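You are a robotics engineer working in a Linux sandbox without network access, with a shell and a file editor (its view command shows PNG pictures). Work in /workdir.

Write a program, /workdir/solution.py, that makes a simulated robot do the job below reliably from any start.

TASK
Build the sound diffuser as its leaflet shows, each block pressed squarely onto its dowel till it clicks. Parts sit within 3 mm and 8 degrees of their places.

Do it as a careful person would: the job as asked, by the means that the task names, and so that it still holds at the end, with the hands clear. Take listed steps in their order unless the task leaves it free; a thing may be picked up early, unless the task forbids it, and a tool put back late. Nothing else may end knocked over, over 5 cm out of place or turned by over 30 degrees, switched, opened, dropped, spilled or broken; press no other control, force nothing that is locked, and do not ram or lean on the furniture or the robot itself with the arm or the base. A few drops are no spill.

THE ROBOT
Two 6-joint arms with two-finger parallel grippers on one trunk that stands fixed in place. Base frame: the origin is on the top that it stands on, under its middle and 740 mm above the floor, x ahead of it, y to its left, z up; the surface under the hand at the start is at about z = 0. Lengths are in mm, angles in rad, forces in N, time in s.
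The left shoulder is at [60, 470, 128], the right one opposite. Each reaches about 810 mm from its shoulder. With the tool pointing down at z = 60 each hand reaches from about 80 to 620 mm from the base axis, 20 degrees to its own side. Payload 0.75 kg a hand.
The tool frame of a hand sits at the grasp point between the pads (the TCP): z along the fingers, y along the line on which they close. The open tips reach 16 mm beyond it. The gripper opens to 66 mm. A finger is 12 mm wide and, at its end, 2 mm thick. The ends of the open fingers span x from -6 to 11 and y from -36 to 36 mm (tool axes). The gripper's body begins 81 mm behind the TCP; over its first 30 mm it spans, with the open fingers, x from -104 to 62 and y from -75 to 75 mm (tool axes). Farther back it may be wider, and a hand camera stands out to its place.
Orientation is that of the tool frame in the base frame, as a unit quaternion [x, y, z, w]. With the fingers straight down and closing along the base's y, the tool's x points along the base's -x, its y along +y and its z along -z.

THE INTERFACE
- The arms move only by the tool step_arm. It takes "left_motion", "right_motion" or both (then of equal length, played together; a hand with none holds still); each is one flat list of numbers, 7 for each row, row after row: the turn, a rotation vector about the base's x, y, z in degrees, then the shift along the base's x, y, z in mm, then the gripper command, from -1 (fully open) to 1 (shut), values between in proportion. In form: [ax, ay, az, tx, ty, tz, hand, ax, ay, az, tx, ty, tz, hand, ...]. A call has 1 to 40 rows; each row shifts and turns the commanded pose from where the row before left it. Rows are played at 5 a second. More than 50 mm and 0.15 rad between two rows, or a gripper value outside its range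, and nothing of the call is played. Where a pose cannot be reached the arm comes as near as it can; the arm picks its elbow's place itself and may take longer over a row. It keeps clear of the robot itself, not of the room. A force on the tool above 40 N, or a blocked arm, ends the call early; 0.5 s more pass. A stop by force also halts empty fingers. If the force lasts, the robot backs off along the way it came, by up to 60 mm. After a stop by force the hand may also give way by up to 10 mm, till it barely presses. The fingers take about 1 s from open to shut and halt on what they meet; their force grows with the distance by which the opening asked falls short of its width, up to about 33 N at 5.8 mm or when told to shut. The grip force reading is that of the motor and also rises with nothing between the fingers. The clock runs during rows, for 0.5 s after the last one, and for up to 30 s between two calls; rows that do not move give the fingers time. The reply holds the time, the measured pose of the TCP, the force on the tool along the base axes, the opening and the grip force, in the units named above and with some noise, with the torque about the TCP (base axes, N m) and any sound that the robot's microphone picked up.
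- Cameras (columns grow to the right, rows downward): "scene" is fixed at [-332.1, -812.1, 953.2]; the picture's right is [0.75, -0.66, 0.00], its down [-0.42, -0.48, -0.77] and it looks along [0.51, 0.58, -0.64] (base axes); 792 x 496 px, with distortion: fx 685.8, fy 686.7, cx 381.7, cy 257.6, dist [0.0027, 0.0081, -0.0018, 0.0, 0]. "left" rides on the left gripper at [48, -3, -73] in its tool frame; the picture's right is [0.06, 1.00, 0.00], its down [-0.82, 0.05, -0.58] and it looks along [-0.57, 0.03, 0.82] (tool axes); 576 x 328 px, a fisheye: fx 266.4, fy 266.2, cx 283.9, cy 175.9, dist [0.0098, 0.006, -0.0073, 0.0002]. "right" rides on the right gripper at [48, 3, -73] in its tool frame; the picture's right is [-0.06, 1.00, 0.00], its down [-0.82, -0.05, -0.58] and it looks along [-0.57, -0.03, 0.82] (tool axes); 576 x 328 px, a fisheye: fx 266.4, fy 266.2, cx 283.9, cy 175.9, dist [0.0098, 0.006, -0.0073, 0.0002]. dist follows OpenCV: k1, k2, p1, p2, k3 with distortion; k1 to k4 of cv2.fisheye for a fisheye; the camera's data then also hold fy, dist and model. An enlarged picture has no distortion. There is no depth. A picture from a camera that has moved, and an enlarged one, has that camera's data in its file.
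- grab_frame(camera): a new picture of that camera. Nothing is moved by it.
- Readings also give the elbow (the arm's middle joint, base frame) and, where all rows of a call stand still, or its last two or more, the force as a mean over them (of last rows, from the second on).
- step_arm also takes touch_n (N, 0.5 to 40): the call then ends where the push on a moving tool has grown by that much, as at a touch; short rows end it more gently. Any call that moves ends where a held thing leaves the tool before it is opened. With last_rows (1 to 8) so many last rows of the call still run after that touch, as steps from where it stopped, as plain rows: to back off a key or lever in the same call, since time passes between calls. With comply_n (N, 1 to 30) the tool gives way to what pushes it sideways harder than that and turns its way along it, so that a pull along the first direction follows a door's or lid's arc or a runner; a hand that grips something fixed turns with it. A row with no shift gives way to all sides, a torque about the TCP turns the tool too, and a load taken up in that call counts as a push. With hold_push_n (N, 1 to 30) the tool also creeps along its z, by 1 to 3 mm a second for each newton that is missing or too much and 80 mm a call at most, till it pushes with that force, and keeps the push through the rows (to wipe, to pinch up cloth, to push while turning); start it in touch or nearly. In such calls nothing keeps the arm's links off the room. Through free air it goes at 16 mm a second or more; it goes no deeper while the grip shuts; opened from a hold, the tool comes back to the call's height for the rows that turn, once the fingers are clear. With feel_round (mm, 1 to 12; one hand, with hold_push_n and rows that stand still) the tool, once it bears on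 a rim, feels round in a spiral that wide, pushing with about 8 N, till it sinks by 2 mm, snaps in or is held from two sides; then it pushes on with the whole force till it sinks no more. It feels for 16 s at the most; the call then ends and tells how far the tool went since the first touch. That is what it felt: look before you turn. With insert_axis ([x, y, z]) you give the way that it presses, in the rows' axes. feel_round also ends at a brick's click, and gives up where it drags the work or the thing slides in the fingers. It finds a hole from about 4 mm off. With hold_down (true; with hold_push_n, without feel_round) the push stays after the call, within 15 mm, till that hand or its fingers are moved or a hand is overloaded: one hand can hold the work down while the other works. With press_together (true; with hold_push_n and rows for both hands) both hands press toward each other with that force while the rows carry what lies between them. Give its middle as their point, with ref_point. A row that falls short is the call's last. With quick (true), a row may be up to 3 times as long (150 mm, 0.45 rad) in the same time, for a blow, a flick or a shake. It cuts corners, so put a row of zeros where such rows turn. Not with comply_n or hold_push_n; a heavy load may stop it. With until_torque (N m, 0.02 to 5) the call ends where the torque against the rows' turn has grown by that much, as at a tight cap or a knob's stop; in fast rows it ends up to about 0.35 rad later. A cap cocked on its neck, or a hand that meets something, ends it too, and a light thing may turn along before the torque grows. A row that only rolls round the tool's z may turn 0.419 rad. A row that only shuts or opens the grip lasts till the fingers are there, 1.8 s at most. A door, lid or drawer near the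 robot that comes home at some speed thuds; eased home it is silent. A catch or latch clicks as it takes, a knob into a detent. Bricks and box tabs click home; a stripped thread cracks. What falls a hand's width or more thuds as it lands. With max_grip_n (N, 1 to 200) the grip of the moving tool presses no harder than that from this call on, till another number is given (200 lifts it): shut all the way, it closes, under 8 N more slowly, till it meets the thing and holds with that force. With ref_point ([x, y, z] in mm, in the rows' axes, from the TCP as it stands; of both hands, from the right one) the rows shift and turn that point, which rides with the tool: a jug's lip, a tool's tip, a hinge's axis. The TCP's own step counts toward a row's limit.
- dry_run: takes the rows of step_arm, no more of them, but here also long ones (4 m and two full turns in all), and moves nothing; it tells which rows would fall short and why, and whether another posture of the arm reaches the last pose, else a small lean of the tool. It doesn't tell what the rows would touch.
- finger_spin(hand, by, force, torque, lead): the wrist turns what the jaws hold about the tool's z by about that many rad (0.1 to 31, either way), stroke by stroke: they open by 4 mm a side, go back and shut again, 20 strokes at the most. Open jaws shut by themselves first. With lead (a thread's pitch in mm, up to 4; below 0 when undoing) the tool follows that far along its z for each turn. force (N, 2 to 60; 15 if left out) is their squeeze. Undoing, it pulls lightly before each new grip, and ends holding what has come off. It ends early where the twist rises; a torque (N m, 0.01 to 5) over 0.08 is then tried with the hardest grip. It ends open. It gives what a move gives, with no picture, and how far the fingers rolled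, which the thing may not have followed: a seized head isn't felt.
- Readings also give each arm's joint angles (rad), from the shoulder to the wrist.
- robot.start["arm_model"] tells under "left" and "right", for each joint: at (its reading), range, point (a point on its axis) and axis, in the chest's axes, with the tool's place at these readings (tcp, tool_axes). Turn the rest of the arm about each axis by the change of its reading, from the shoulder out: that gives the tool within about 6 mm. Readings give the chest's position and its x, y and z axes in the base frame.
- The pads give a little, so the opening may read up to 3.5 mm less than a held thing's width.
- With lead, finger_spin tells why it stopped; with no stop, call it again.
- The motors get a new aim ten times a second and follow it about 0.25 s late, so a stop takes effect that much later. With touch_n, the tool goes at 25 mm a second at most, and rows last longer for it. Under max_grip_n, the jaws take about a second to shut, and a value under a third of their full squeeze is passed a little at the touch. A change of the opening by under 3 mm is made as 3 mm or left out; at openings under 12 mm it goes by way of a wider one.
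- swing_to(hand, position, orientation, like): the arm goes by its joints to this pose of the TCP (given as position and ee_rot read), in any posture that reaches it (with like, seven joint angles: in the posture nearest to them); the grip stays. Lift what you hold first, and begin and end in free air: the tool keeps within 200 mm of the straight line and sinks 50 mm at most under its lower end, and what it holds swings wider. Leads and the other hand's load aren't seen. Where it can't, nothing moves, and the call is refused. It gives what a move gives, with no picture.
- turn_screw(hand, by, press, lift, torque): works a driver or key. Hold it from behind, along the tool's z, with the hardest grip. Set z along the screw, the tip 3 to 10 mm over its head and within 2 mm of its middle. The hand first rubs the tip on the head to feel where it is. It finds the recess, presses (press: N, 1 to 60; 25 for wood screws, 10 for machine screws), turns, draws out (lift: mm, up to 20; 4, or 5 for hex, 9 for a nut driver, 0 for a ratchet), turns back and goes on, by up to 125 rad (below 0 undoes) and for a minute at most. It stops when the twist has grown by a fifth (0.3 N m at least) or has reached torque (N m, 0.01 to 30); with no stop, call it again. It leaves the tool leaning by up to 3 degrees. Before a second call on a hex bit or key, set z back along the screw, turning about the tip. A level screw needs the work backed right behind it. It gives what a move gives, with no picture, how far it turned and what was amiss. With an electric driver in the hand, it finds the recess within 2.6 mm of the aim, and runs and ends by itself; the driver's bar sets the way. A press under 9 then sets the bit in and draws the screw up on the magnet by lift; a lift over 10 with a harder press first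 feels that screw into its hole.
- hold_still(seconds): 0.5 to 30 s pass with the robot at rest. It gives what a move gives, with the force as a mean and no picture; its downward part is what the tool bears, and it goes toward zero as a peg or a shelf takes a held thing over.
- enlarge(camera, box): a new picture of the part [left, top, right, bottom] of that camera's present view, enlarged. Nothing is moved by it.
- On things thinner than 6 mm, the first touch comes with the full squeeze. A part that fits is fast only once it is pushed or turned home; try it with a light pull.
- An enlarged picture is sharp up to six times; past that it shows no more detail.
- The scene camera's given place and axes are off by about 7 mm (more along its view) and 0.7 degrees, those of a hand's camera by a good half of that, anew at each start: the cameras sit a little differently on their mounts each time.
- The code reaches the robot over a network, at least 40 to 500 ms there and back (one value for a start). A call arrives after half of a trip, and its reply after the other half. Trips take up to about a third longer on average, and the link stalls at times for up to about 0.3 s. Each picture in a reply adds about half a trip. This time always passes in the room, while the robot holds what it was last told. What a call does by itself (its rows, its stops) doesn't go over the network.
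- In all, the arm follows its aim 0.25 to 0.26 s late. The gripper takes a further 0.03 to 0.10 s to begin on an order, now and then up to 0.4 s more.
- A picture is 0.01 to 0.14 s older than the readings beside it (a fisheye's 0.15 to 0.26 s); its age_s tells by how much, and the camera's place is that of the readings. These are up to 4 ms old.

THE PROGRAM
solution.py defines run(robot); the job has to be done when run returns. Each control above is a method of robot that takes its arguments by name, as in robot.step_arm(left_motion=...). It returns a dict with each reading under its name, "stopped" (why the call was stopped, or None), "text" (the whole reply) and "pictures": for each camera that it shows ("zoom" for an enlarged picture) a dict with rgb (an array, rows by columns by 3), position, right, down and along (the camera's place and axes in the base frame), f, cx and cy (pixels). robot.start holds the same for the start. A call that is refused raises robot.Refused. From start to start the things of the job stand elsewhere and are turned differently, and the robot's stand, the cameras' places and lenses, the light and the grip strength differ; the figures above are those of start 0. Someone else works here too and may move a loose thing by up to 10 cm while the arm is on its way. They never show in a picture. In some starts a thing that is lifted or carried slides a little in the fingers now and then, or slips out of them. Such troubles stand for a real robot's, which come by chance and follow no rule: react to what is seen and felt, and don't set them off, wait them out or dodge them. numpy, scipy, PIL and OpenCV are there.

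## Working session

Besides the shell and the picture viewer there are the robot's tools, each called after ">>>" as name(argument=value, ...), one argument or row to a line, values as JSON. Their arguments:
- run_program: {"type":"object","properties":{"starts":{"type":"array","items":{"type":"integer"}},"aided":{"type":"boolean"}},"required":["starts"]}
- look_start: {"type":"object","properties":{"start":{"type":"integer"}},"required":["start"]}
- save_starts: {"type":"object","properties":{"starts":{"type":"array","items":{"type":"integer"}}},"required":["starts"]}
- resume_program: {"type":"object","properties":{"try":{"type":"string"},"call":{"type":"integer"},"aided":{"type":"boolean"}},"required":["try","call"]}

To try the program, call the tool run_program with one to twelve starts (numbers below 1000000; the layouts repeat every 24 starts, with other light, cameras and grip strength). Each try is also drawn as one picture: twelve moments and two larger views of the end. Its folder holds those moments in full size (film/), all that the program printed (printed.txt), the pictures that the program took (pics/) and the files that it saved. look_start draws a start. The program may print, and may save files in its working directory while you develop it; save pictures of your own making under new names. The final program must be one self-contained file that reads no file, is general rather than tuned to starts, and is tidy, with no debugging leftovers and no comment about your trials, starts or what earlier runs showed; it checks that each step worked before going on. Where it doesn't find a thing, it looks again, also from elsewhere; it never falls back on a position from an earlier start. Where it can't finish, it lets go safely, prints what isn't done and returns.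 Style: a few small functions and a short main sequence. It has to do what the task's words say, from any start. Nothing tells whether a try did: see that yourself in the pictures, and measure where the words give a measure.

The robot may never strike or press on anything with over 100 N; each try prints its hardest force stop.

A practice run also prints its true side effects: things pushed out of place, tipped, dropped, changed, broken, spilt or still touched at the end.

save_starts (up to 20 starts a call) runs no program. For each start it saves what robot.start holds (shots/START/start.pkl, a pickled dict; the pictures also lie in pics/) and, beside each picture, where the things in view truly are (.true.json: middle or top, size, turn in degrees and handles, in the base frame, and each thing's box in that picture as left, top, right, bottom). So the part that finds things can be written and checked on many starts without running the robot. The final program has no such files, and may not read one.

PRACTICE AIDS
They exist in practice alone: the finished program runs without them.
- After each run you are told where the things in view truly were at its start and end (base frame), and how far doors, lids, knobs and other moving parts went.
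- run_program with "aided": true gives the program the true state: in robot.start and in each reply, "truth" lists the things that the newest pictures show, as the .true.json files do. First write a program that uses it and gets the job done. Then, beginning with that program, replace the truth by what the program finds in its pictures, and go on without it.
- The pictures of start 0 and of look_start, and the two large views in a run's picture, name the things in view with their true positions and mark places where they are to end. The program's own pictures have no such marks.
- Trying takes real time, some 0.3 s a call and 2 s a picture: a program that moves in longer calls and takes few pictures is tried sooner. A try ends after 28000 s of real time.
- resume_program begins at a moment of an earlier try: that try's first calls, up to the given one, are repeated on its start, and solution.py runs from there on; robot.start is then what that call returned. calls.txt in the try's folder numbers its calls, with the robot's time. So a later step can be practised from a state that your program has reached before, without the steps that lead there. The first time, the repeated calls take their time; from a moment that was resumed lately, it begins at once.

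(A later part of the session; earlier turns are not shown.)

View /workdir/runs/003_start0/film.png

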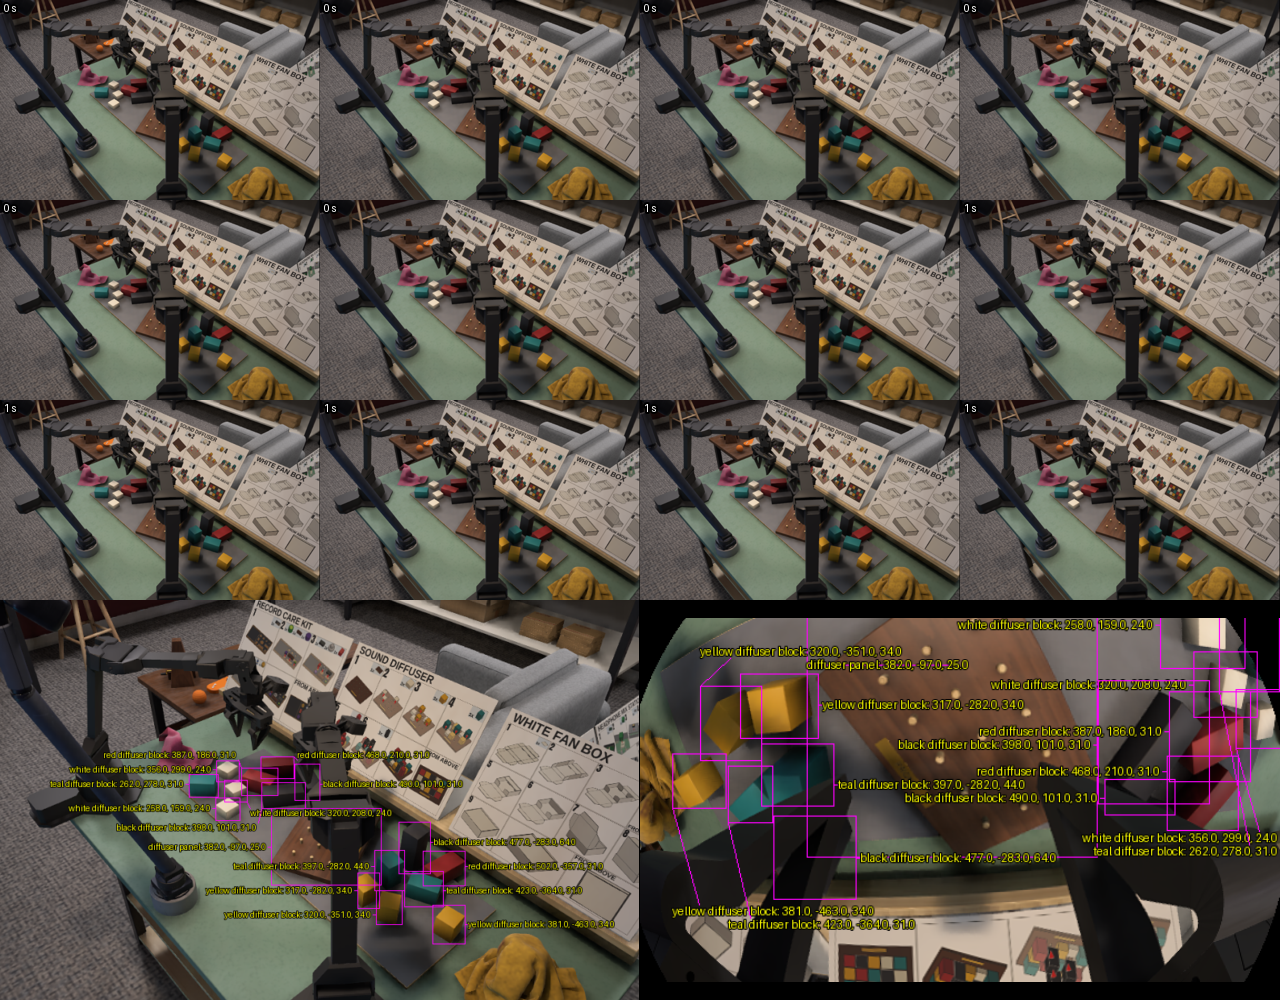

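```bash
cd /workdir; cat > geo.py <<'E'
import numpy as np, cv2, pickle, json
def load(s): return pickle.load(open(f'shots/{s}/start.pkl','rb'))
def truth(s):
    th={}
    for c in ('scene','left','right'):
        for t in json.load(open(f'shots/{s}/pics/000_{c}.true.json'))['things']:
            th[(t['name'],tuple(t['centre']))]=t
    return list(th.values())
def proj(p,P):
    P=np.asarray(P,float); R=np.array([p['right'],p['down'],p['along']],float)
    c=(P-np.array(p['position']))@R.T
    x,y,z=c[...,0],c[...,1],c[...,2]
    m=p.get('model')
    if m=='fisheye':
        r=np.hypot(x,y)+1e-9; th=np.arctan2(r,z); k=p['dist']
        td=th*(1+k[0]*th**2+k[1]*th**4+k[2]*th**6+k[3]*th**8)
        a,b=x/r*td,y/r*td
    elif m=='radial':
        a,b=x/z,y/z; r2=a*a+b*b; k=p['dist']; g=1+k[0]*r2+k[1]*r2**2+k[4]*r2**3
        a,b=a*g+2*k[2]*a*b+k[3]*(r2+2*a*a), b*g+k[2]*(r2+2*b*b)+2*k[3]*a*b
    else: a,b=x/z,y/z
    return np.stack([p['f']*a+p['cx'],p.get('fy',p['f'])*b+p['cy']],-1)
E
python3 -c "
from geo import *
ims=[]
for s in range(24):
    p=load(s)['pictures']['scene']
    Y,Z=np.meshgrid(np.linspace(350,-350,300),np.linspace(380,30,150))
    X=600+(Z-50)*0.4
    uv=proj(p,np.stack([X,Y,Z],-1)).astype('f4')
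    im=cv2.remap(p['rgb'][...,::-1],uv[...,0],uv[...,1],cv2.INTER_CUBIC)
    cv2.putText(im,str(s),(5,20),0,.7,(0,255,0),2)
    ims.append(cv2.resize(im,None,fx=1.3,fy=1.3))
cv2.imwrite('/tmp/a.png',np.vstack([np.hstack(ims[i:i+4]) for i in range(0,24,4)]))
"
```

```text
(no output)
```

View /tmp/a.png

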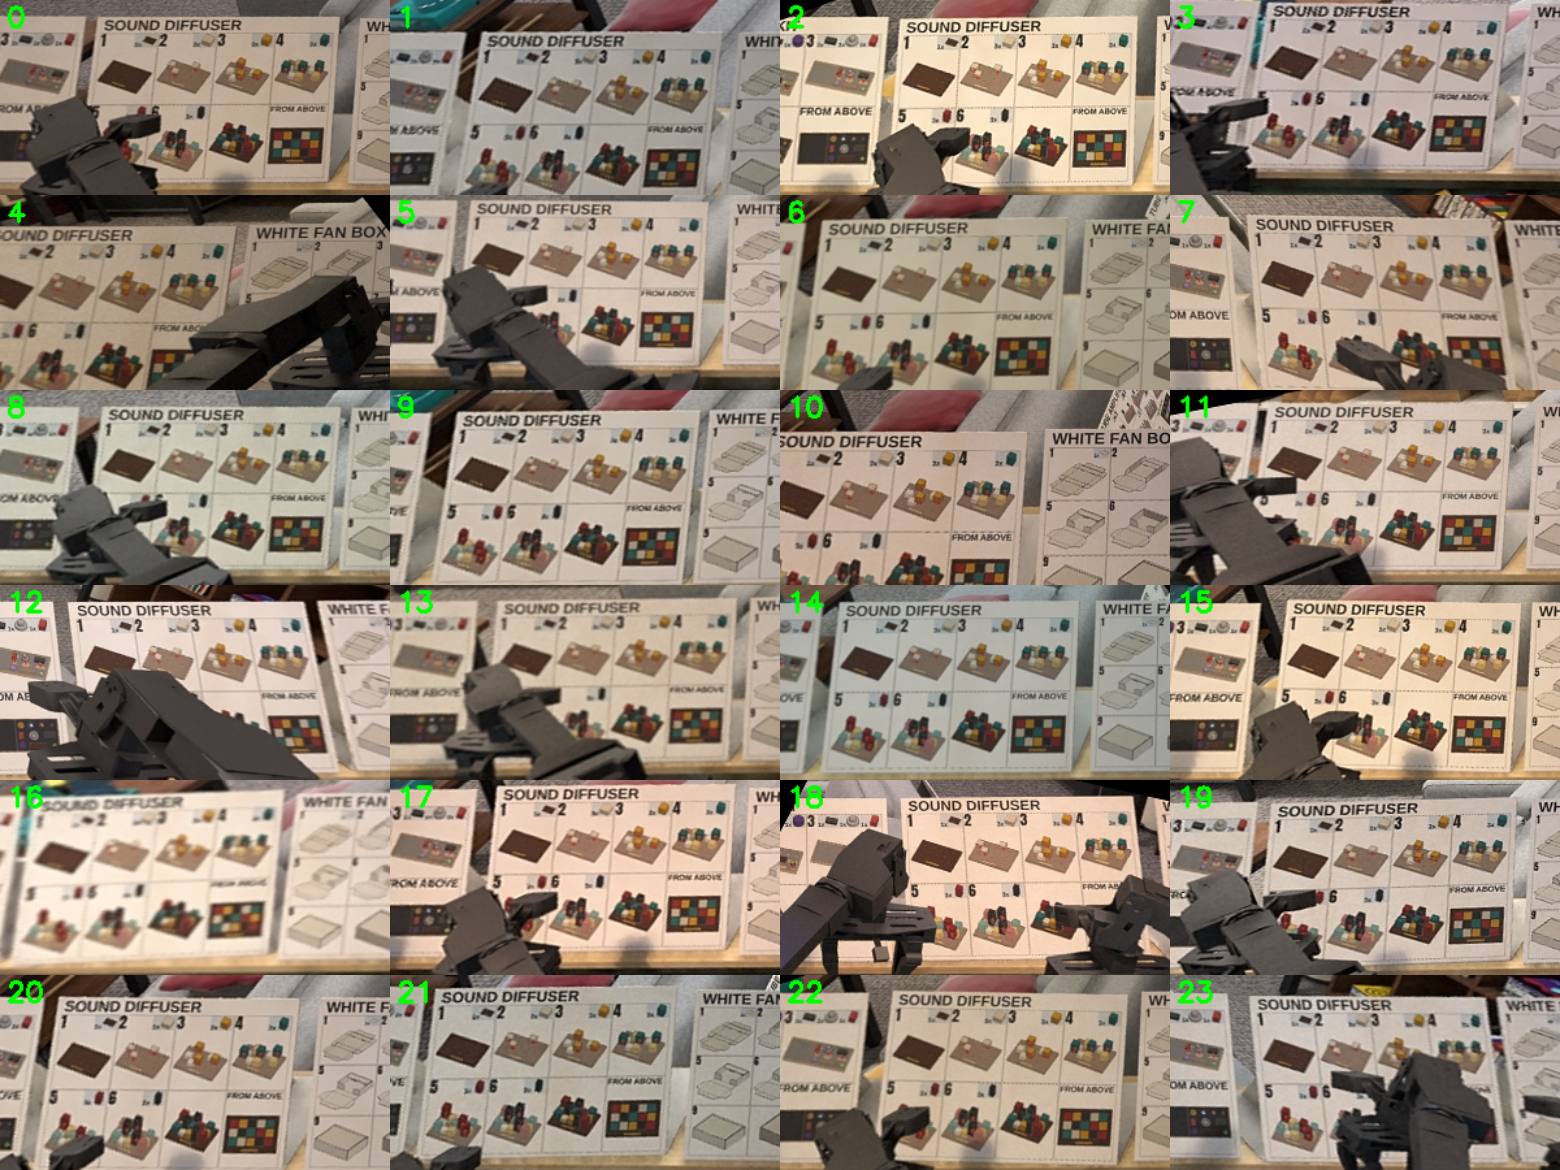

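```bash
cd /workdir; python3 -c "
import cv2,numpy as np
rows=[]
for s in (1,3,4,7,10,15):
  a=[cv2.imread(f'shots/{s}/pics/000_{c}.png')[::-1,::-1] for c in ('left','right')]
  rows.append(np.hstack(a))
cv2.imwrite('/tmp/a.png',np.vstack(rows[:4]))
"
```

```text
(no output)
```

View /tmp/a.png

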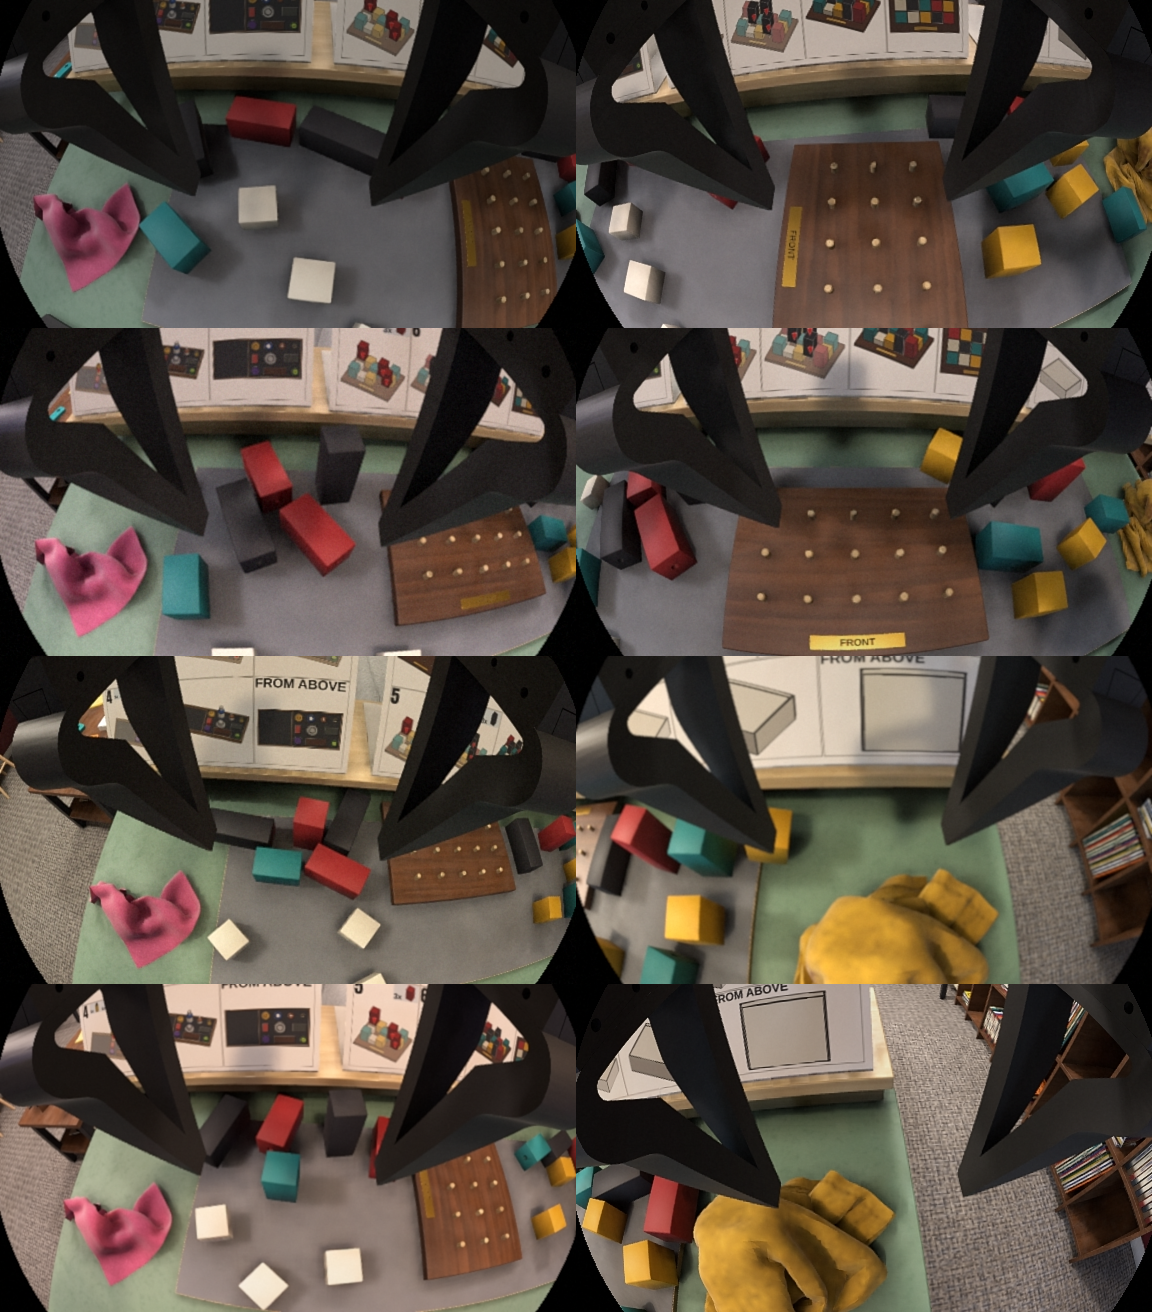

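```bash
cd /workdir; cat > solution.py <<'E'
import numpy as np, os, time, pickle
from scipy.spatial.transform import Rotation as Rot
def run(robot):
    print(os.getcwd(), os.listdir('.'), os.path.exists('/workdir/geo.py'))
    def go(rows,**k):
        t=time.time()
        r=robot.step_arm(right_motion=[float(x) for x in np.ravel(rows)],**k)
        print('rows',np.sum(rows,0)[:6],len(rows),'t',r['time'],r['right_position'],r['right_ee_rot'],r['right_ft_force'],r['right_finger_gap'],r['stopped'],list(r['pictures']),'real %.2f'%(time.time()-t))
        return r
    z=[0,0,0,0,0,0,-1]
    r=go([z]); print(r['text']); print(r.keys())
    go([z]*5); go([z]*5)
    for d in ([-10,0,0],[0,0,-10],[0,-10,0],[10,0,0],[0,0,10],[0,10,0]):
        go([[0,0,0,*d,-1]]*4); go([z]*5)
    for d in ([1,0,0],[0,1,0],[0,0,1]):
        for sg in (1,-1):
            for i in range(6):
                go([[0,0,0,*(sg*np.array(d)),-1],z])
    r=robot.dry_run(right_motion=[0,0,0,200,200,0,-1]); print(r['text'], r.keys())
    t=time.time(); r=robot.grab_frame(camera='right'); print(r['text'],r.keys(),time.time()-t)
    t=time.time(); r=robot.enlarge(camera='right',box=[0,0,576,328]); print(r['text'],time.time()-t, {k:(v.shape if k=='rgb' else v) for k,v in r['pictures']['zoom'].items()})
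    t=time.time(); r=robot.enlarge(camera='right',box=[200,20,380,140]); print(r['text'],time.time()-t, {k:(v.shape if k=='rgb' else v) for k,v in r['pictures']['zoom'].items()})
    t=time.time(); r=robot.enlarge(camera='right',box=[20,100,120,200]); print(r['text'],time.time()-t, {k:(v.shape if k=='rgb' else v) for k,v in r['pictures']['zoom'].items()})
    for g in (-0.5,0,0.33,0.6,1):
        go([[0,0,0,0,0,0,g]]); robot.grab_frame(camera='right')
    pickle.dump([1],open('x.pkl','wb'))
E
```

```text
(no output)
```

>>> run_program(
  starts=[0],
)

```text
start 0: the program ran to its end; ended at 67 s after 66 calls; force stops 0; side effects: none; picture: runs/004_start0/film.png
truly, at the start (base frame, mm): diffuser panel middle [382.0, -97.0, 25.0], turned 26.0 degrees; red diffuser block middle [468.0, 210.0, 31.0], turned 140.0 degrees; yellow diffuser block middle [320.0, -351.0, 34.0], turned 121.0 degrees; black diffuser block middle [490.0, 101.0, 31.0], turned 44.0 degrees; white diffuser block middle [258.0, 159.0, 24.0], turned 94.0 degrees; teal diffuser block middle [397.0, -282.0, 44.0], turned -99.0 degrees; white diffuser block middle [356.0, 299.0, 24.0], turned 11.0 degrees; black diffuser block middle [477.0, -283.0, 64.0], turned -88.0 degrees; teal diffuser block middle [262.0, 278.0, 31.0], turned 130.0 degrees; red diffuser block middle [502.0, -357.0, 31.0], turned -3.0 degrees; yellow diffuser block middle [381.0, -463.0, 34.0], turned 97.0 degrees; teal diffuser block middle [423.0, -364.0, 31.0], turned 106.0 degrees; white diffuser block middle [320.0, 208.0, 24.0], turned -92.0 degrees; yellow diffuser block middle [317.0, -282.0, 34.0], turned -97.0 degrees; black diffuser block middle [398.0, 101.0, 31.0], turned 140.0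 degrees; red diffuser block middle [387.0, 186.0, 31.0], turned -58.0 degrees
truly, at the end (base frame, mm): diffuser panel middle [382.0, -97.0, 25.0], turned 26.0 degrees; red diffuser block middle [468.0, 210.0, 31.0], turned 140.0 degrees; yellow diffuser block middle [320.0, -351.0, 34.0], turned 121.0 degrees; black diffuser block middle [490.0, 101.0, 31.0], turned 44.0 degrees; white diffuser block middle [258.0, 159.0, 24.0], turned 94.0 degrees; teal diffuser block middle [397.0, -282.0, 44.0], turned -99.0 degrees; white diffuser block middle [356.0, 299.0, 24.0], turned 11.0 degrees; black diffuser block middle [477.0, -283.0, 64.0], turned -88.0 degrees; teal diffuser block middle [262.0, 278.0, 31.0], turned 130.0 degrees; red diffuser block middle [502.0, -357.0, 31.0], turned -3.0 degrees; yellow diffuser block middle [381.0, -463.0, 34.0], turned 97.0 degrees; teal diffuser block middle [423.0, -364.0, 31.0], turned 106.0 degrees; white diffuser block middle [320.0, 208.0, 24.0], turned -92.0 degrees; yellow diffuser block middle [317.0, -282.0, 34.0], turned -97.0 degrees; black diffuser block middle [398.0, 101.0, 31.0], turned 140.0 degrees; red diffuser block middle [387.0, 186.0, 31.0], turned -58.0 degrees
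  0  0  0  0 -1] 2 t 55.4 [331.9, -114.0, 224.1] [-0.004, 1.0, -0.011, -0.008] [-1.6, -0.7, -3.3] 66.0 None [] real 0.99
rows [ 0  0  0  0  0 -1] 2 t 56.4 [332.1, -113.8, 224.3] [-0.004, 1.0, -0.011, -0.008] [-0.5, 0.1, -0.3] 66.0 None [] real 0.75
rows [ 0  0  0  0  0 -1] 2 t 57.5 [332.5, -113.3, 224.3] [-0.004, 1.0, -0.01, -0.007] [1.2, 2.0, 0.7] 66.0 None [] real 0.73
rows [ 0  0  0  0  0 -1] 2 t 58.5 [333.2, -113.1, 222.9] [-0.004, 1.0, -0.009, -0.006] [5.5, 6.8, 3.7] 66.0 None [] real 0.74
rows [ 0  0  0  0  0 -1] 2 t 59.5 [333.1, -113.1, 222.8] [-0.004, 1.0, -0.009, -0.006] [4.8, 6.4, 3.6] 66.0 None [] real 0.73
right hand would fall short: row 1 (row 1: the arm is stretched; short by 207.0 mm and 0.0 rad; no clear posture reaches the last pose from here) dict_keys(['stopped', 'text', 'right hand would fall short', 'pictures'])
taken dict_keys(['stopped', 'text', 'taken', 'pictures']) 0.9400207996368408
0.50 times; it has an f, cx and cy of its own 0.868135929107666 {'position': array([ 285. , -108.2,  297.5]), 'right': array([ 0.0515,  0.9985, -0.0187]), 'down': array([ 0.8238, -0.0319,  0.5659]), 'along': array([ 0.5646, -0.0446, -0.8242]), 'f': 134.3, 'cx': 287.8, 'cy': 287.8, 'age_s': 0.188, 'rgb': (576, 576, 3)}
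2.71 times; it has an f, cx and cy of its own 0.7415752410888672 {'position': array([ 285. , -108.2,  297.5]), 'right': array([ 0.0516,  0.9984, -0.0188]), 'down': array([ 0.8238, -0.0319,  0.5659]), 'along': array([ 0.5645, -0.0447, -0.8242]), 'f': 722.8, 'cx': 266.5, 'cy': 587.9, 'age_s': 0.164, 'rgb': (576, 576, 3)}
2.50 times; it has an f, cx and cy of its own 0.6931660175323486 {'position': array([ 285. , -108.2,  297.5]), 'right': array([ 0.0516,  0.9984, -0.0188]), 'down': array([ 0.8238, -0.0319,  0.5659]), 'along': array([ 0.5645, -0.0447, -0.8242]), 'f': 665.1, 'cx': 1044.9, 'cy': 392.4, 'age_s': 0.19, 'rgb': (576, 576, 3)}
rows [0. 0. 0. 0. 0. 0.] 1 t 61.4 [332.9, -113.1, 222.3] [-0.004, 1.0, -0.01, -0.006] [5.6, 8.3, 4.1] 50.0 None [] real 0.78
rows [0 0 0 0 0 0] 1 t 62.8 [332.9, -113.3, 222.2] [-0.004, 1.0, -0.01, -0.006] [5.1, 5.4, 1.8] 33.0 None [] real 0.74
rows [0. 0. 0. 0. 0. 0.] 1 t 64.0 [332.5, -113.1, 222.2] [-0.004, 1.0, -0.009, -0.007] [4.1, 7.1, 2.9] 22.0 None [] real 0.82
rows [0. 0. 0. 0. 0. 0.] 1 t 65.2 [332.5, -113.2, 222.2] [-0.004, 1.0, -0.009, -0.007] [4.3, 6.1, 1.8] 13.0 None [] real 0.80
rows [0 0 0 0 0 0] 1 t 66.4 [332.6, -113.3, 222.2] [-0.004, 1.0, -0.01, -0.006] [0.2, 0.4, -1.7] 0.0 None [] real 0.76
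```

```bash
cd /workdir; d=$(ls -d runs/* | tail -1); ls $d $d/pics; cat $d/printed.txt
```

```text
runs/004_start0:
calls.txt
film
film.png
pics
printed.txt
solution.py
x.pkl

runs/004_start0/pics:
000_left.json
000_left.png
000_right.json
000_right.png
000_scene.json
000_scene.png
064_right.json
064_right.png
065_zoom.json
065_zoom.png
066_zoom.json
066_zoom.png
067_zoom.json
067_zoom.png
069_right.json
069_right.png
071_right.json
071_right.png
073_right.json
073_right.png
076_right.json
076_right.png
078_right.json
078_right.png
/workdir/runs/004_start0 ['.link', 'solution.py', 'printed.txt', 'pics'] True
rows [0 0 0 0 0 0] 1 t 0.8 [333.0, -114.3, 223.1] [-0.003, 1.0, -0.008, -0.006] [4.7, 6.1, 3.4] 66.0 None [] real 0.65
time: 0.8
left_position: [323.9, 141.8, 223.0]
left_ee_rot: [0.002, 1.0, 0.009, -0.006]
left_ft_force: [2.5, -3.4, 2.6]
left_mean force: [2.52, -2.86, 1.66]
left_ft_torque: [0.04, 0.09, 0.0]
left_finger_gap: 66.0
left_grasp_force: 0.1
left_joint angles: [0.894, 0.227, 0.0, 1.292, 0.0, 1.644, 0.888]
left_elbow: [139.2, 371.9, 407.0]
right_position: [333.0, -114.3, 223.1]
right_ee_rot: [-0.003, 1.0, -0.008, -0.006]
right_ft_force: [4.7, 6.1, 3.4]
right_mean force: [3.36, 4.78, 3.02]
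right_ft_torque: [-0.07, 0.1, 0.02]
right_finger_gap: 66.0
right_grasp_force: 0.1
right_joint angles: [0.916, 0.332, 0.0, 1.138, 0.0, 1.691, 0.908]
right_elbow: [153.9, -347.9, 391.8]
right joints allow a turn about the tool's z of: [2.094, -3.84]
chest position: [-0.1, 0.0, 128.0]
chest axes: [[1.0, 0.0, 0.0], [0.0, 1.0, 0.0], [0.0, 0.0, 1.0]]
dict_keys(['stopped', 'text', 'time', 'left_position', 'left_ee_rot', 'left_ft_force', 'left_mean force', 'left_ft_torque', 'left_finger_gap', 'left_grasp_force', 'left_joint angles', 'left_elbow', 'right_position', 'right_ee_rot', 'right_ft_force', 'right_mean force', 'right_ft_torque', 'right_finger_gap', 'right_grasp_force', 'right_joint angles', 'right_elbow', "right joints allow a turn about the tool's z of", 'chest position', 'chest axes', 'pictures'])
rows [0 0 0 0 0 0] 5 t 2.5 [332.9, -114.3, 223.0] [-0.003, 1.0, -0.008, -0.006] [3.7, 5.9, 2.6] 66.0 None [] real 1.18
rows [0 0 0 0 0 0] 5 t 4.1 [332.9, -114.4, 222.9] [-0.004, 1.0, -0.008, -0.006] [0.3, 0.6, -0.3] 66.0 None [] real 1.18
rows [  0   0   0 -40   0   0] 4 t 5.6 [295.9, -113.8, 219.6] [-0.004, 1.0, -0.012, -0.008] [7.6, 9.8, 3.8] 66.0 None [] real 1.09
rows [0 0 0 0 0 0] 5 t 7.2 [295.7, -114.1, 219.7] [-0.004, 1.0, -0.012, -0.008] [6.8, 9.7, 3.4] 66.0 None [] real 1.39
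rows [  0   0   0   0   0 -40] 4 t 8.6 [294.2, -115.4, 181.2] [-0.003, 1.0, -0.012, -0.008] [5.6, 8.5, 1.9] 66.0 None [] real 1.06
rows [0 0 0 0 0 0] 5 t 10.2 [294.1, -115.3, 181.2] [-0.003, 1.0, -0.011, -0.007] [6.1, 8.5, 2.2] 66.0 None [] real 1.15
rows [  0   0   0   0 -40   0] 4 t 11.7 [291.3, -151.6, 182.3] [-0.004, 1.0, -0.011, -0.007] [5.5, 8.7, 1.9] 66.0 None [] real 0.98
rows [0 0 0 0 0 0] 5 t 13.3 [291.2, -151.9, 182.1] [-0.004, 1.0, -0.011, -0.007] [5.0, 9.3, 1.6] 66.0 None [] real 1.28
rows [ 0  0  0 40  0  0] 4 t 14.8 [328.6, -155.7, 184.7] [-0.004, 1.0, -0.007, -0.005] [-7.2, -6.3, -3.4] 66.0 None [] real 0.99
rows [0 0 0 0 0 0] 5 t 16.4 [329.0, -155.4, 184.9] [-0.005, 1.0, -0.006, -0.005] [-7.1, -6.3, -4.0] 66.0 None [] real 1.10
rows [ 0  0  0  0  0 40] 4 t 17.8 [329.8, -154.2, 225.6] [-0.005, 1.0, -0.006, -0.005] [-7.0, -7.2, -3.8] 66.0 None [] real 0.98
rows [0 0 0 0 0 0] 5 t 19.4 [329.8, -154.4, 225.9] [-0.004, 1.0, -0.007, -0.005] [-5.6, -5.9, -5.0] 66.0 None [] real 1.32
rows [ 0  0  0  0 40  0] 4 t 20.9 [332.7, -117.8, 223.1] [-0.004, 1.0, -0.007, -0.005] [-5.8, -8.9, -5.2] 66.0 None [] real 0.96
rows [0 0 0 0 0 0] 5 t 22.5 [332.8, -117.6, 223.4] [-0.004, 1.0, -0.007, -0.005] [-6.4, -9.0, -3.5] 66.0 None [] real 1.04
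rows [0 0 0 1 0 0] 2 t 23.5 [332.9, -117.0, 223.3] [-0.004, 1.0, -0.008, -0.005] [-6.1, -8.1, -6.2] 66.0 None [] real 0.73
rows [0 0 0 1 0 0] 2 t 24.5 [333.5, -116.2, 223.9] [-0.004, 1.0, -0.008, -0.005] [-6.2, -9.3, -5.2] 66.0 None [] real 0.91
rows [0 0 0 1 0 0] 2 t 25.6 [334.3, -115.2, 224.3] [-0.004, 1.0, -0.007, -0.005] [-7.1, -9.3, -5.6] 66.0 None [] real 0.74
rows [0 0 0 1 0 0] 2 t 26.6 [334.9, -114.3, 224.3] [-0.004, 1.0, -0.007, -0.004] [-7.2, -8.9, -5.3] 66.0 None [] real 0.69
rows [0 0 0 1 0 0] 2 t 27.6 [335.0, -114.3, 224.4] [-0.004, 1.0, -0.007, -0.004] [-5.6, -7.1, -4.3] 66.0 None [] real 0.68
rows [0 0 0 1 0 0] 2 t 28.6 [335.7, -113.8, 224.5] [-0.005, 1.0, -0.007, -0.005] [-7.2, -9.2, -5.5] 66.0 None [] real 0.73
rows [ 0  0  0 -1  0  0] 2 t 29.7 [335.8, -113.8, 224.5] [-0.004, 1.0, -0.007, -0.004] [-1.3, -1.6, -0.6] 66.0 None [] real 1.00
rows [ 0  0  0 -1  0  0] 2 t 30.7 [335.9, -113.8, 224.4] [-0.004, 1.0, -0.007, -0.004] [2.1, 3.4, 2.4] 66.0 None [] real 0.70
rows [ 0  0  0 -1  0  0] 2 t 31.7 [335.9, -113.8, 224.3] [-0.004, 1.0, -0.007, -0.004] [2.4, 2.5, 2.8] 66.0 None [] real 0.73
rows [ 0  0  0 -1  0  0] 2 t 32.8 [335.6, -114.2, 222.8] [-0.004, 1.0, -0.008, -0.005] [4.1, 6.0, 3.8] 66.0 None [] real 0.78
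rows [ 0  0  0 -1  0  0] 2 t 33.8 [335.5, -114.3, 222.8] [-0.004, 1.0, -0.008, -0.005] [3.5, 4.5, 1.8] 66.0 None [] real 0.98
rows [ 0  0  0 -1  0  0] 2 t 34.8 [335.5, -114.3, 222.7] [-0.004, 1.0, -0.008, -0.005] [3.5, 5.0, 1.7] 66.0 None [] real 0.74
rows [0 0 0 0 1 0] 2 t 35.8 [335.4, -114.3, 222.7] [-0.004, 1.0, -0.008, -0.005] [4.5, 4.0, 2.4] 66.0 None [] real 0.70
rows [0 0 0 0 1 0] 2 t 36.9 [335.2, -114.2, 222.7] [-0.004, 1.0, -0.008, -0.005] [2.5, 1.1, 0.8] 66.0 None [] real 0.71
rows [0 0 0 0 1 0] 2 t 37.9 [334.2, -113.0, 222.9] [-0.004, 1.0, -0.008, -0.005] [-3.0, -4.0, -1.9] 66.0 None [] real 0.74
rows [0 0 0 0 1 0] 2 t 38.9 [334.1, -112.9, 222.9] [-0.004, 1.0, -0.008, -0.005] [-1.5, -4.2, -1.7] 66.0 None [] real 0.73
rows [0 0 0 0 1 0] 2 t 40.0 [333.6, -112.2, 224.0] [-0.004, 1.0, -0.007, -0.004] [-6.1, -9.9, -5.2] 66.0 None [] real 0.96
rows [0 0 0 0 1 0] 2 t 41.0 [333.5, -112.0, 224.1] [-0.004, 1.0, -0.007, -0.004] [-6.1, -9.4, -5.0] 66.0 None [] real 0.71
rows [ 0  0  0  0 -1  0] 2 t 42.0 [333.6, -111.9, 224.0] [-0.004, 1.0, -0.007, -0.004] [-6.9, -9.6, -5.5] 66.0 None [] real 0.69
rows [ 0  0  0  0 -1  0] 2 t 43.0 [333.6, -111.8, 224.0] [-0.004, 1.0, -0.007, -0.004] [-2.3, -3.1, -0.3] 66.0 None [] real 0.71
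rows [ 0  0  0  0 -1  0] 2 t 44.1 [333.6, -111.7, 224.0] [-0.004, 1.0, -0.007, -0.004] [2.2, 2.9, 2.5] 66.0 None [] real 0.73
rows [ 0  0  0  0 -1  0] 2 t 45.1 [333.6, -111.7, 223.9] [-0.004, 1.0, -0.007, -0.004] [2.1, 3.1, 2.5] 66.0 None [] real 0.97
rows [ 0  0  0  0 -1  0] 2 t 46.1 [333.4, -112.0, 222.4] [-0.004, 1.0, -0.008, -0.005] [4.3, 6.2, 3.8] 66.0 None [] real 0.74
rows [ 0  0  0  0 -1  0] 2 t 47.2 [333.4, -112.1, 222.4] [-0.004, 1.0, -0.008, -0.005] [3.9, 7.0, 3.2] 66.0 None [] real 0.73
rows [0 0 0 0 0 1] 2 t 48.2 [332.8, -112.7, 221.6] [-0.004, 1.0, -0.01, -0.006] [4.9, 6.8, 1.5] 66.0 None [] real 0.76
rows [0 0 0 0 0 1] 2 t 49.2 [332.8, -112.8, 221.6] [-0.004, 1.0, -0.01, -0.006] [4.6, 6.9, 1.8] 66.0 None [] real 0.71
rows [0 0 0 0 0 1] 2 t 50.2 [332.0, -113.7, 221.7] [-0.004, 1.0, -0.011, -0.008] [-0.7, -0.3, -2.7] 66.0 None [] real 0.98
rows [0 0 0 0 0 1] 2 t 51.3 [332.1, -113.7, 221.9] [-0.004, 1.0, -0.011, -0.008] [-1.9, 0.3, -2.5] 66.0 None [] real 0.71
rows [0 0 0 0 0 1] 2 t 52.3 [331.8, -114.2, 222.5] [-0.004, 1.0, -0.013, -0.009] [-2.3, -2.7, -4.5] 66.0 None [] real 0.72
rows [0 0 0 0 0 1] 2 t 53.3 [331.8, -114.1, 223.7] [-0.004, 1.0, -0.012, -0.009] [-2.7, -3.3, -4.3] 66.0 None [] real 0.72
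rows [ 0  0  0  0  0 -1] 2 t 54.4 [331.9, -114.1, 223.9] [-0.004, 1.0, -0.012, -0.009] [-2.2, -2.0, -3.5] 66.0 None [] real 0.70
rows [ 0  0  0  0  0 -1] 2 t 55.4 [331.9, -114.0, 224.1] [-0.004, 1.0, -0.011, -0.008] [-1.6, -0.7, -3.3] 66.0 None [] real 0.99
rows [ 0  0  0  0  0 -1] 2 t 56.4 [332.1, -113.8, 224.3] [-0.004, 1.0, -0.011, -0.008] [-0.5, 0.1, -0.3] 66.0 None [] real 0.75
rows [ 0  0  0  0  0 -1] 2 t 57.5 [332.5, -113.3, 224.3] [-0.004, 1.0, -0.01, -0.007] [1.2, 2.0, 0.7] 66.0 None [] real 0.73
rows [ 0  0  0  0  0 -1] 2 t 58.5 [333.2, -113.1, 222.9] [-0.004, 1.0, -0.009, -0.006] [5.5, 6.8, 3.7] 66.0 None [] real 0.74
rows [ 0  0  0  0  0 -1] 2 t 59.5 [333.1, -113.1, 222.8] [-0.004, 1.0, -0.009, -0.006] [4.8, 6.4, 3.6] 66.0 None [] real 0.73
right hand would fall short: row 1 (row 1: the arm is stretched; short by 207.0 mm and 0.0 rad; no clear posture reaches the last pose from here) dict_keys(['stopped', 'text', 'right hand would fall short', 'pictures'])
taken dict_keys(['stopped', 'text', 'taken', 'pictures']) 0.9400207996368408
0.50 times; it has an f, cx and cy of its own 0.868135929107666 {'position': array([ 285. , -108.2,  297.5]), 'right': array([ 0.0515,  0.9985, -0.0187]), 'down': array([ 0.8238, -0.0319,  0.5659]), 'along': array([ 0.5646, -0.0446, -0.8242]), 'f': 134.3, 'cx': 287.8, 'cy': 287.8, 'age_s': 0.188, 'rgb': (576, 576, 3)}
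2.71 times; it has an f, cx and cy of its own 0.7415752410888672 {'position': array([ 285. , -108.2,  297.5]), 'right': array([ 0.0516,  0.9984, -0.0188]), 'down': array([ 0.8238, -0.0319,  0.5659]), 'along': array([ 0.5645, -0.0447, -0.8242]), 'f': 722.8, 'cx': 266.5, 'cy': 587.9, 'age_s': 0.164, 'rgb': (576, 576, 3)}
2.50 times; it has an f, cx and cy of its own 0.6931660175323486 {'position': array([ 285. , -108.2,  297.5]), 'right': array([ 0.0516,  0.9984, -0.0188]), 'down': array([ 0.8238, -0.0319,  0.5659]), 'along': array([ 0.5645, -0.0447, -0.8242]), 'f': 665.1, 'cx': 1044.9, 'cy': 392.4, 'age_s': 0.19, 'rgb': (576, 576, 3)}
rows [0. 0. 0. 0. 0. 0.] 1 t 61.4 [332.9, -113.1, 222.3] [-0.004, 1.0, -0.01, -0.006] [5.6, 8.3, 4.1] 50.0 None [] real 0.78
rows [0 0 0 0 0 0] 1 t 62.8 [332.9, -113.3, 222.2] [-0.004, 1.0, -0.01, -0.006] [5.1, 5.4, 1.8] 33.0 None [] real 0.74
rows [0. 0. 0. 0. 0. 0.] 1 t 64.0 [332.5, -113.1, 222.2] [-0.004, 1.0, -0.009, -0.007] [4.1, 7.1, 2.9] 22.0 None [] real 0.82
rows [0. 0. 0. 0. 0. 0.] 1 t 65.2 [332.5, -113.2, 222.2] [-0.004, 1.0, -0.009, -0.007] [4.3, 6.1, 1.8] 13.0 None [] real 0.80
rows [0 0 0 0 0 0] 1 t 66.4 [332.6, -113.3, 222.2] [-0.004, 1.0, -0.01, -0.006] [0.2, 0.4, -1.7] 0.0 None [] real 0.76
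```

```bash
cd /workdir; cat > kin.py <<'E'
import numpy as np
from scipy.spatial.transform import Rotation as Rot
def rv(v): return Rot.from_rotvec(v).as_matrix()
def lg(R): return Rot.from_matrix(R).as_rotvec()
def mk(R,p):
    T=np.eye(4); T[:3,:3]=R; T[:3,3]=p; return T
def inv(T): return mk(T[:3,:3].T,-T[:3,:3].T@T[:3,3])
def axrot(a,t):
    K=np.array([[0,-a[2],a[1]],[a[2],0,-a[0]],[-a[1],a[0],0]])
    return np.eye(3)+np.sin(t)*K+(1-np.cos(t))*K@K
IDX=[0,1,3,4,5,6]
class Kin:
    def __init__(s,start,side):
        m=start['arm_model'][side]; c=np.array(start['chest position'],float)
        s.at=np.array(m['at'])[IDX]; s.rng=np.array(m['range'])[IDX]
        s.pt=np.array(m['point'])[IDX]+c; a=np.array(m['axis'])[IDX]; s.ax=a/np.linalg.norm(a,axis=1)[:,None]
        s.T0=mk(Rot.from_matrix(np.array(m['tool_axes']).T).as_matrix(),np.array(m['tcp'])+c)
    def chain(s,q):
        T=np.eye(4); P=[];A=[]
        for p,a,t in zip(s.pt,s.ax,q-s.at):
            P.append(T[:3,:3]@p+T[:3,3]); A.append(T[:3,:3]@a)
            R=axrot(a,t); T=T@mk(R,p-R@p)
        return T@s.T0,np.array(P),np.array(A)
    def fk(s,q): return s.chain(q)[0]
    def jac(s,q):
        T,P,A=s.chain(q); return np.vstack([np.cross(A,T[:3,3]-P).T,A.T])
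    def ik(s,T,q):
        q=np.array(q,float); W=np.array([1,1,1,200,200,200.])
        for i in range(60):
            C=s.fk(q); e=np.r_[T[:3,3]-C[:3,3],lg(T[:3,:3]@C[:3,:3].T)]*W
            if np.abs(e).max()<1e-3: return q
            J=s.jac(q)*W[:,None]; d=np.linalg.solve(J.T@J+4*np.eye(6),J.T@e)
            q+=d*min(1,.4/np.abs(d).max())
        return None
def down(yaw,pitch=0,roll=0):
    return rv([0,0,yaw])@np.diag([-1.,1,-1])@rv([0,pitch,0])@rv([roll,0,0])
def pose(r,side): return mk(Rot.from_quat(r[side+'_ee_rot']).as_matrix(),r[side+'_position'])
def joints(r,side): return np.array(r[side+'_joint angles'])[IDX]
E
cat > exp.py <<'E'
import sys; sys.path.insert(0,'/workdir')
from kin import *; from geo import proj
import pickle
class Bot:
    def __init__(s,robot):
        s.robot=robot; s.r=robot.start; s.k={h:Kin(robot.start,h) for h in('left','right')}
        s.qc={h:joints(s.r,h) for h in s.k}; s.cmd={h:s.k[h].fk(s.qc[h]) for h in s.k}; s.g={h:-1 for h in s.k}; s.log=[]
    def play(s,h,Ts,**kw):
        rows=[]
        for T in Ts:
            C=s.cmd[h]; rows.append([*np.degrees(lg(T[:3,:3]@C[:3,:3].T)),*(T[:3,3]-C[:3,3]),s.g[h]]); s.cmd[h]=T
        for i in range(0,len(rows),40):
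            s.r=s.robot.step_arm(**{h+'_motion':[float(x) for x in np.ravel(rows[i:i+40])]},**kw)
            if s.r['stopped']: print('STOP',s.r['stopped']); break
        return s.r
    def jmove(s,h,q,hold=1):
        k=s.k[h]; q0=s.qc[h]; n=1
        while True:
            Ts=[k.fk(q0+(q-q0)*i/n) for i in range(n+1)]
            if all(np.linalg.norm(a[:3,3]-b[:3,3])<40 and np.linalg.norm(lg(a[:3,:3]@b[:3,:3].T))<.14 for a,b in zip(Ts,Ts[1:])): break
            n+=1
        s.qc[h]=q; return s.play(h,Ts[1:]+Ts[-1:]*hold)
    def goto(s,h,T):
        q=s.k[h].ik(T,s.qc[h])
        if q is None or (q<s.k[h].rng[:,0]+.05).any() or (q>s.k[h].rng[:,1]-.05).any(): return None
        return s.jmove(h,q)
    def lin(s,h,T,step=10,hold=1,**kw):
        C=s.cmd[h]; w=lg(T[:3,:3]@C[:3,:3].T); d=T[:3,3]-C[:3,3]
        n=max(1,int(np.ceil(max(np.linalg.norm(d)/step,np.linalg.norm(w)/.12))))
        s.qc[h]=s.k[h].ik(T,s.qc[h])
        return s.play(h,[mk(rv(w*i/n)@C[:3,:3],C[:3,3]+d*i/n) for i in range(1,n+1)]+[T]*hold,**kw)
    def rec(s,h,pic,**kw):
        s.log.append(dict(h=h,r={k:v for k,v in s.r.items() if k!='pictures'},qc=s.qc[h],pic=pic,**kw))
    def save(s): pickle.dump(dict(start=s.robot.start,log=s.log),open('log.pkl','wb'))
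E
cat > solution.py <<'E'
import sys; sys.path.insert(0,'/workdir')
from exp import *
def run(robot):
    b=Bot(robot); rng=np.random.default_rng(1)
    pan=[t for t in robot.start['truth'] if 'panel' in t['name']][0]; c=np.array(pan['centre'],float)
    for h,sg in (('left',1),('right',-1)):
        b.goto(h,mk(down(-sg*.8),[250,sg*330,260]))
    for h,sg in (('right',-1),('left',1)):
        n=0
        while n<22:
            yaw=rng.uniform(-2.6,2.6)-sg*.8; R=down(yaw,rng.uniform(-.9,.6),rng.uniform(-.4,.4))
            cam_dir=R@np.array([-.57,0,.82]); cam_dir=R@np.array([-.3,0,.95])
            p=c+[0,0,15]+rng.uniform(-30,30,3)*[1,1,0]-cam_dir*rng.uniform(220,330)-R@[48,0,-73]
            if p[2]<160 or cam_dir[2]>-.6 or p[0]>500 or (p-R[:,2]*200)[0]>520 or np.hypot(*(p-R[:,2]*150)[:2])<200: continue
            T=mk(R,p); q=b.k[h].ik(T,b.qc[h])
            if q is None or abs(q[3])>1.4 or q[4]<.3 or q[2]<.3: continue
            if min(b.k[h].fk(b.qc[h]+(q-b.qc[h])*t)[2,3] for t in np.linspace(0,1,9))<155: continue
            if b.goto(h,T) is None: continue
            n+=1
            b.rec(h,robot.enlarge(camera=h,box=[150,0,420,220])['pictures']['zoom'])
        b.goto(h,mk(down(-sg*.8),[250,sg*330,260]))
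    b.save()
E
```

```text
(no output)
```

>>> run_program(
  starts=[7,12],
  aided=true,
)

```text
start 7: the program ran to its end; ended at 152 s after 92 calls; force stops 0; side effects: none; picture: runs/005_start7/film.png
truly, at the start (base frame, mm): diffuser panel middle [397.0, 11.0, 25.0], turned -180.0 degrees; red diffuser block middle [499.0, 315.0, 31.0], turned -14.0 degrees; yellow diffuser block middle [410.0, -264.0, 34.0], turned -93.0 degrees; black diffuser block middle [489.0, 413.0, 31.0], turned 77.0 degrees; white diffuser block middle [288.0, 224.0, 24.0], turned 95.0 degrees; teal diffuser block middle [460.0, -187.0, 31.0], turned -79.0 degrees; white diffuser block middle [338.0, 400.0, 24.0], turned 103.0 degrees; black diffuser block middle [472.0, -282.0, 31.0], turned -79.0 degrees; teal diffuser block middle [405.0, 308.0, 44.0], turned -96.0 degrees; red diffuser block middle [446.0, -393.0, 31.0], turned -102.0 degrees; yellow diffuser block middle [364.0, -375.0, 34.0], turned 107.0 degrees; teal diffuser block middle [271.0, -331.0, 31.0], turned -46.0 degrees; white diffuser block middle [259.0, 324.0, 24.0], turned -130.0 degrees; yellow diffuser block middle [313.0, -168.0, 34.0], turned -172.0 degrees; black diffuser block middle [481.0, 224.0, 64.0], turned -84.0 degrees; red diffuser block middle [463.0, 149.0, 31.0], turned 167.0 degrees
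truly, at the end (base frame, mm): diffuser panel middle [397.0, 11.0, 25.0], turned -180.0 degrees; red diffuser block middle [499.0, 315.0, 31.0], turned -14.0 degrees; yellow diffuser block middle [410.0, -264.0, 34.0], turned -93.0 degrees; black diffuser block middle [489.0, 413.0, 31.0], turned 77.0 degrees; white diffuser block middle [288.0, 224.0, 24.0], turned 95.0 degrees; teal diffuser block middle [460.0, -187.0, 31.0], turned -79.0 degrees; white diffuser block middle [338.0, 400.0, 24.0], turned 103.0 degrees; black diffuser block middle [472.0, -282.0, 31.0], turned -79.0 degrees; teal diffuser block middle [405.0, 308.0, 44.0], turned -96.0 degrees; red diffuser block middle [446.0, -393.0, 31.0], turned -102.0 degrees; yellow diffuser block middle [364.0, -375.0, 34.0], turned 107.0 degrees; teal diffuser block middle [271.0, -331.0, 31.0], turned -46.0 degrees; white diffuser block middle [259.0, 324.0, 24.0], turned -130.0 degrees; yellow diffuser block middle [313.0, -168.0, 34.0], turned -172.0 degrees; black diffuser block middle [481.0, 224.0, 64.0], turned -84.0 degrees; red diffuser block middle [463.0, 149.0, 31.0], turned 167.0 degrees

start 12: the program ran to its end; ended at 167 s after 92 calls; force stops 0; side effects: none; picture: runs/005_start12/film.png
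truly, at the start (base frame, mm): diffuser panel middle [375.0, 20.0, 25.0], turned -90.0 degrees; red diffuser block middle [512.0, 376.0, 31.0], turned -8.0 degrees; yellow diffuser block middle [315.0, -311.0, 34.0], turned 107.0 degrees; black diffuser block middle [367.0, 239.0, 31.0], turned 82.0 degrees; white diffuser block middle [244.0, 197.0, 24.0], turned 20.0 degrees; teal diffuser block middle [434.0, -163.0, 31.0], turned -17.0 degrees; white diffuser block middle [279.0, 383.0, 24.0], turned 122.0 degrees; black diffuser block middle [508.0, -185.0, 31.0], turned 15.0 degrees; teal diffuser block middle [433.0, 203.0, 31.0], turned 162.0 degrees; red diffuser block middle [475.0, -350.0, 31.0], turned -84.0 degrees; yellow diffuser block middle [442.0, -238.0, 34.0], turned 91.0 degrees; teal diffuser block middle [313.0, -388.0, 31.0], turned -107.0 degrees; white diffuser block middle [246.0, 263.0, 24.0], turned 4.0 degrees; yellow diffuser block middle [335.0, -191.0, 34.0], turned 22.0 degrees; black diffuser block middle [499.0, 197.0, 31.0], turned 47.0 degrees; red diffuser block middle [390.0, 389.0, 31.0], turned 155.0 degrees
truly, at the end (base frame, mm): diffuser panel middle [375.0, 20.0, 25.0], turned -90.0 degrees; red diffuser block middle [512.0, 376.0, 31.0], turned -8.0 degrees; yellow diffuser block middle [315.0, -311.0, 34.0], turned 107.0 degrees; black diffuser block middle [367.0, 239.0, 31.0], turned 82.0 degrees; white diffuser block middle [244.0, 197.0, 24.0], turned 20.0 degrees; teal diffuser block middle [434.0, -163.0, 31.0], turned -17.0 degrees; white diffuser block middle [279.0, 383.0, 24.0], turned 122.0 degrees; black diffuser block middle [508.0, -185.0, 31.0], turned 15.0 degrees; teal diffuser block middle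 [433.0, 203.0, 31.0], turned 162.0 degrees; red diffuser block middle [475.0, -350.0, 31.0], turned -84.0 degrees; yellow diffuser block middle [442.0, -238.0, 34.0], turned 91.0 degrees; teal diffuser block middle [313.0, -388.0, 31.0], turned -107.0 degrees; white diffuser block middle [246.0, 263.0, 24.0], turned 4.0 degrees; yellow diffuser block middle [335.0, -191.0, 34.0], turned 22.0 degrees; black diffuser block middle [499.0, 197.0, 31.0], turned 47.0 degrees; red diffuser block middle [390.0, 389.0, 31.0], turned 155.0 degrees
```

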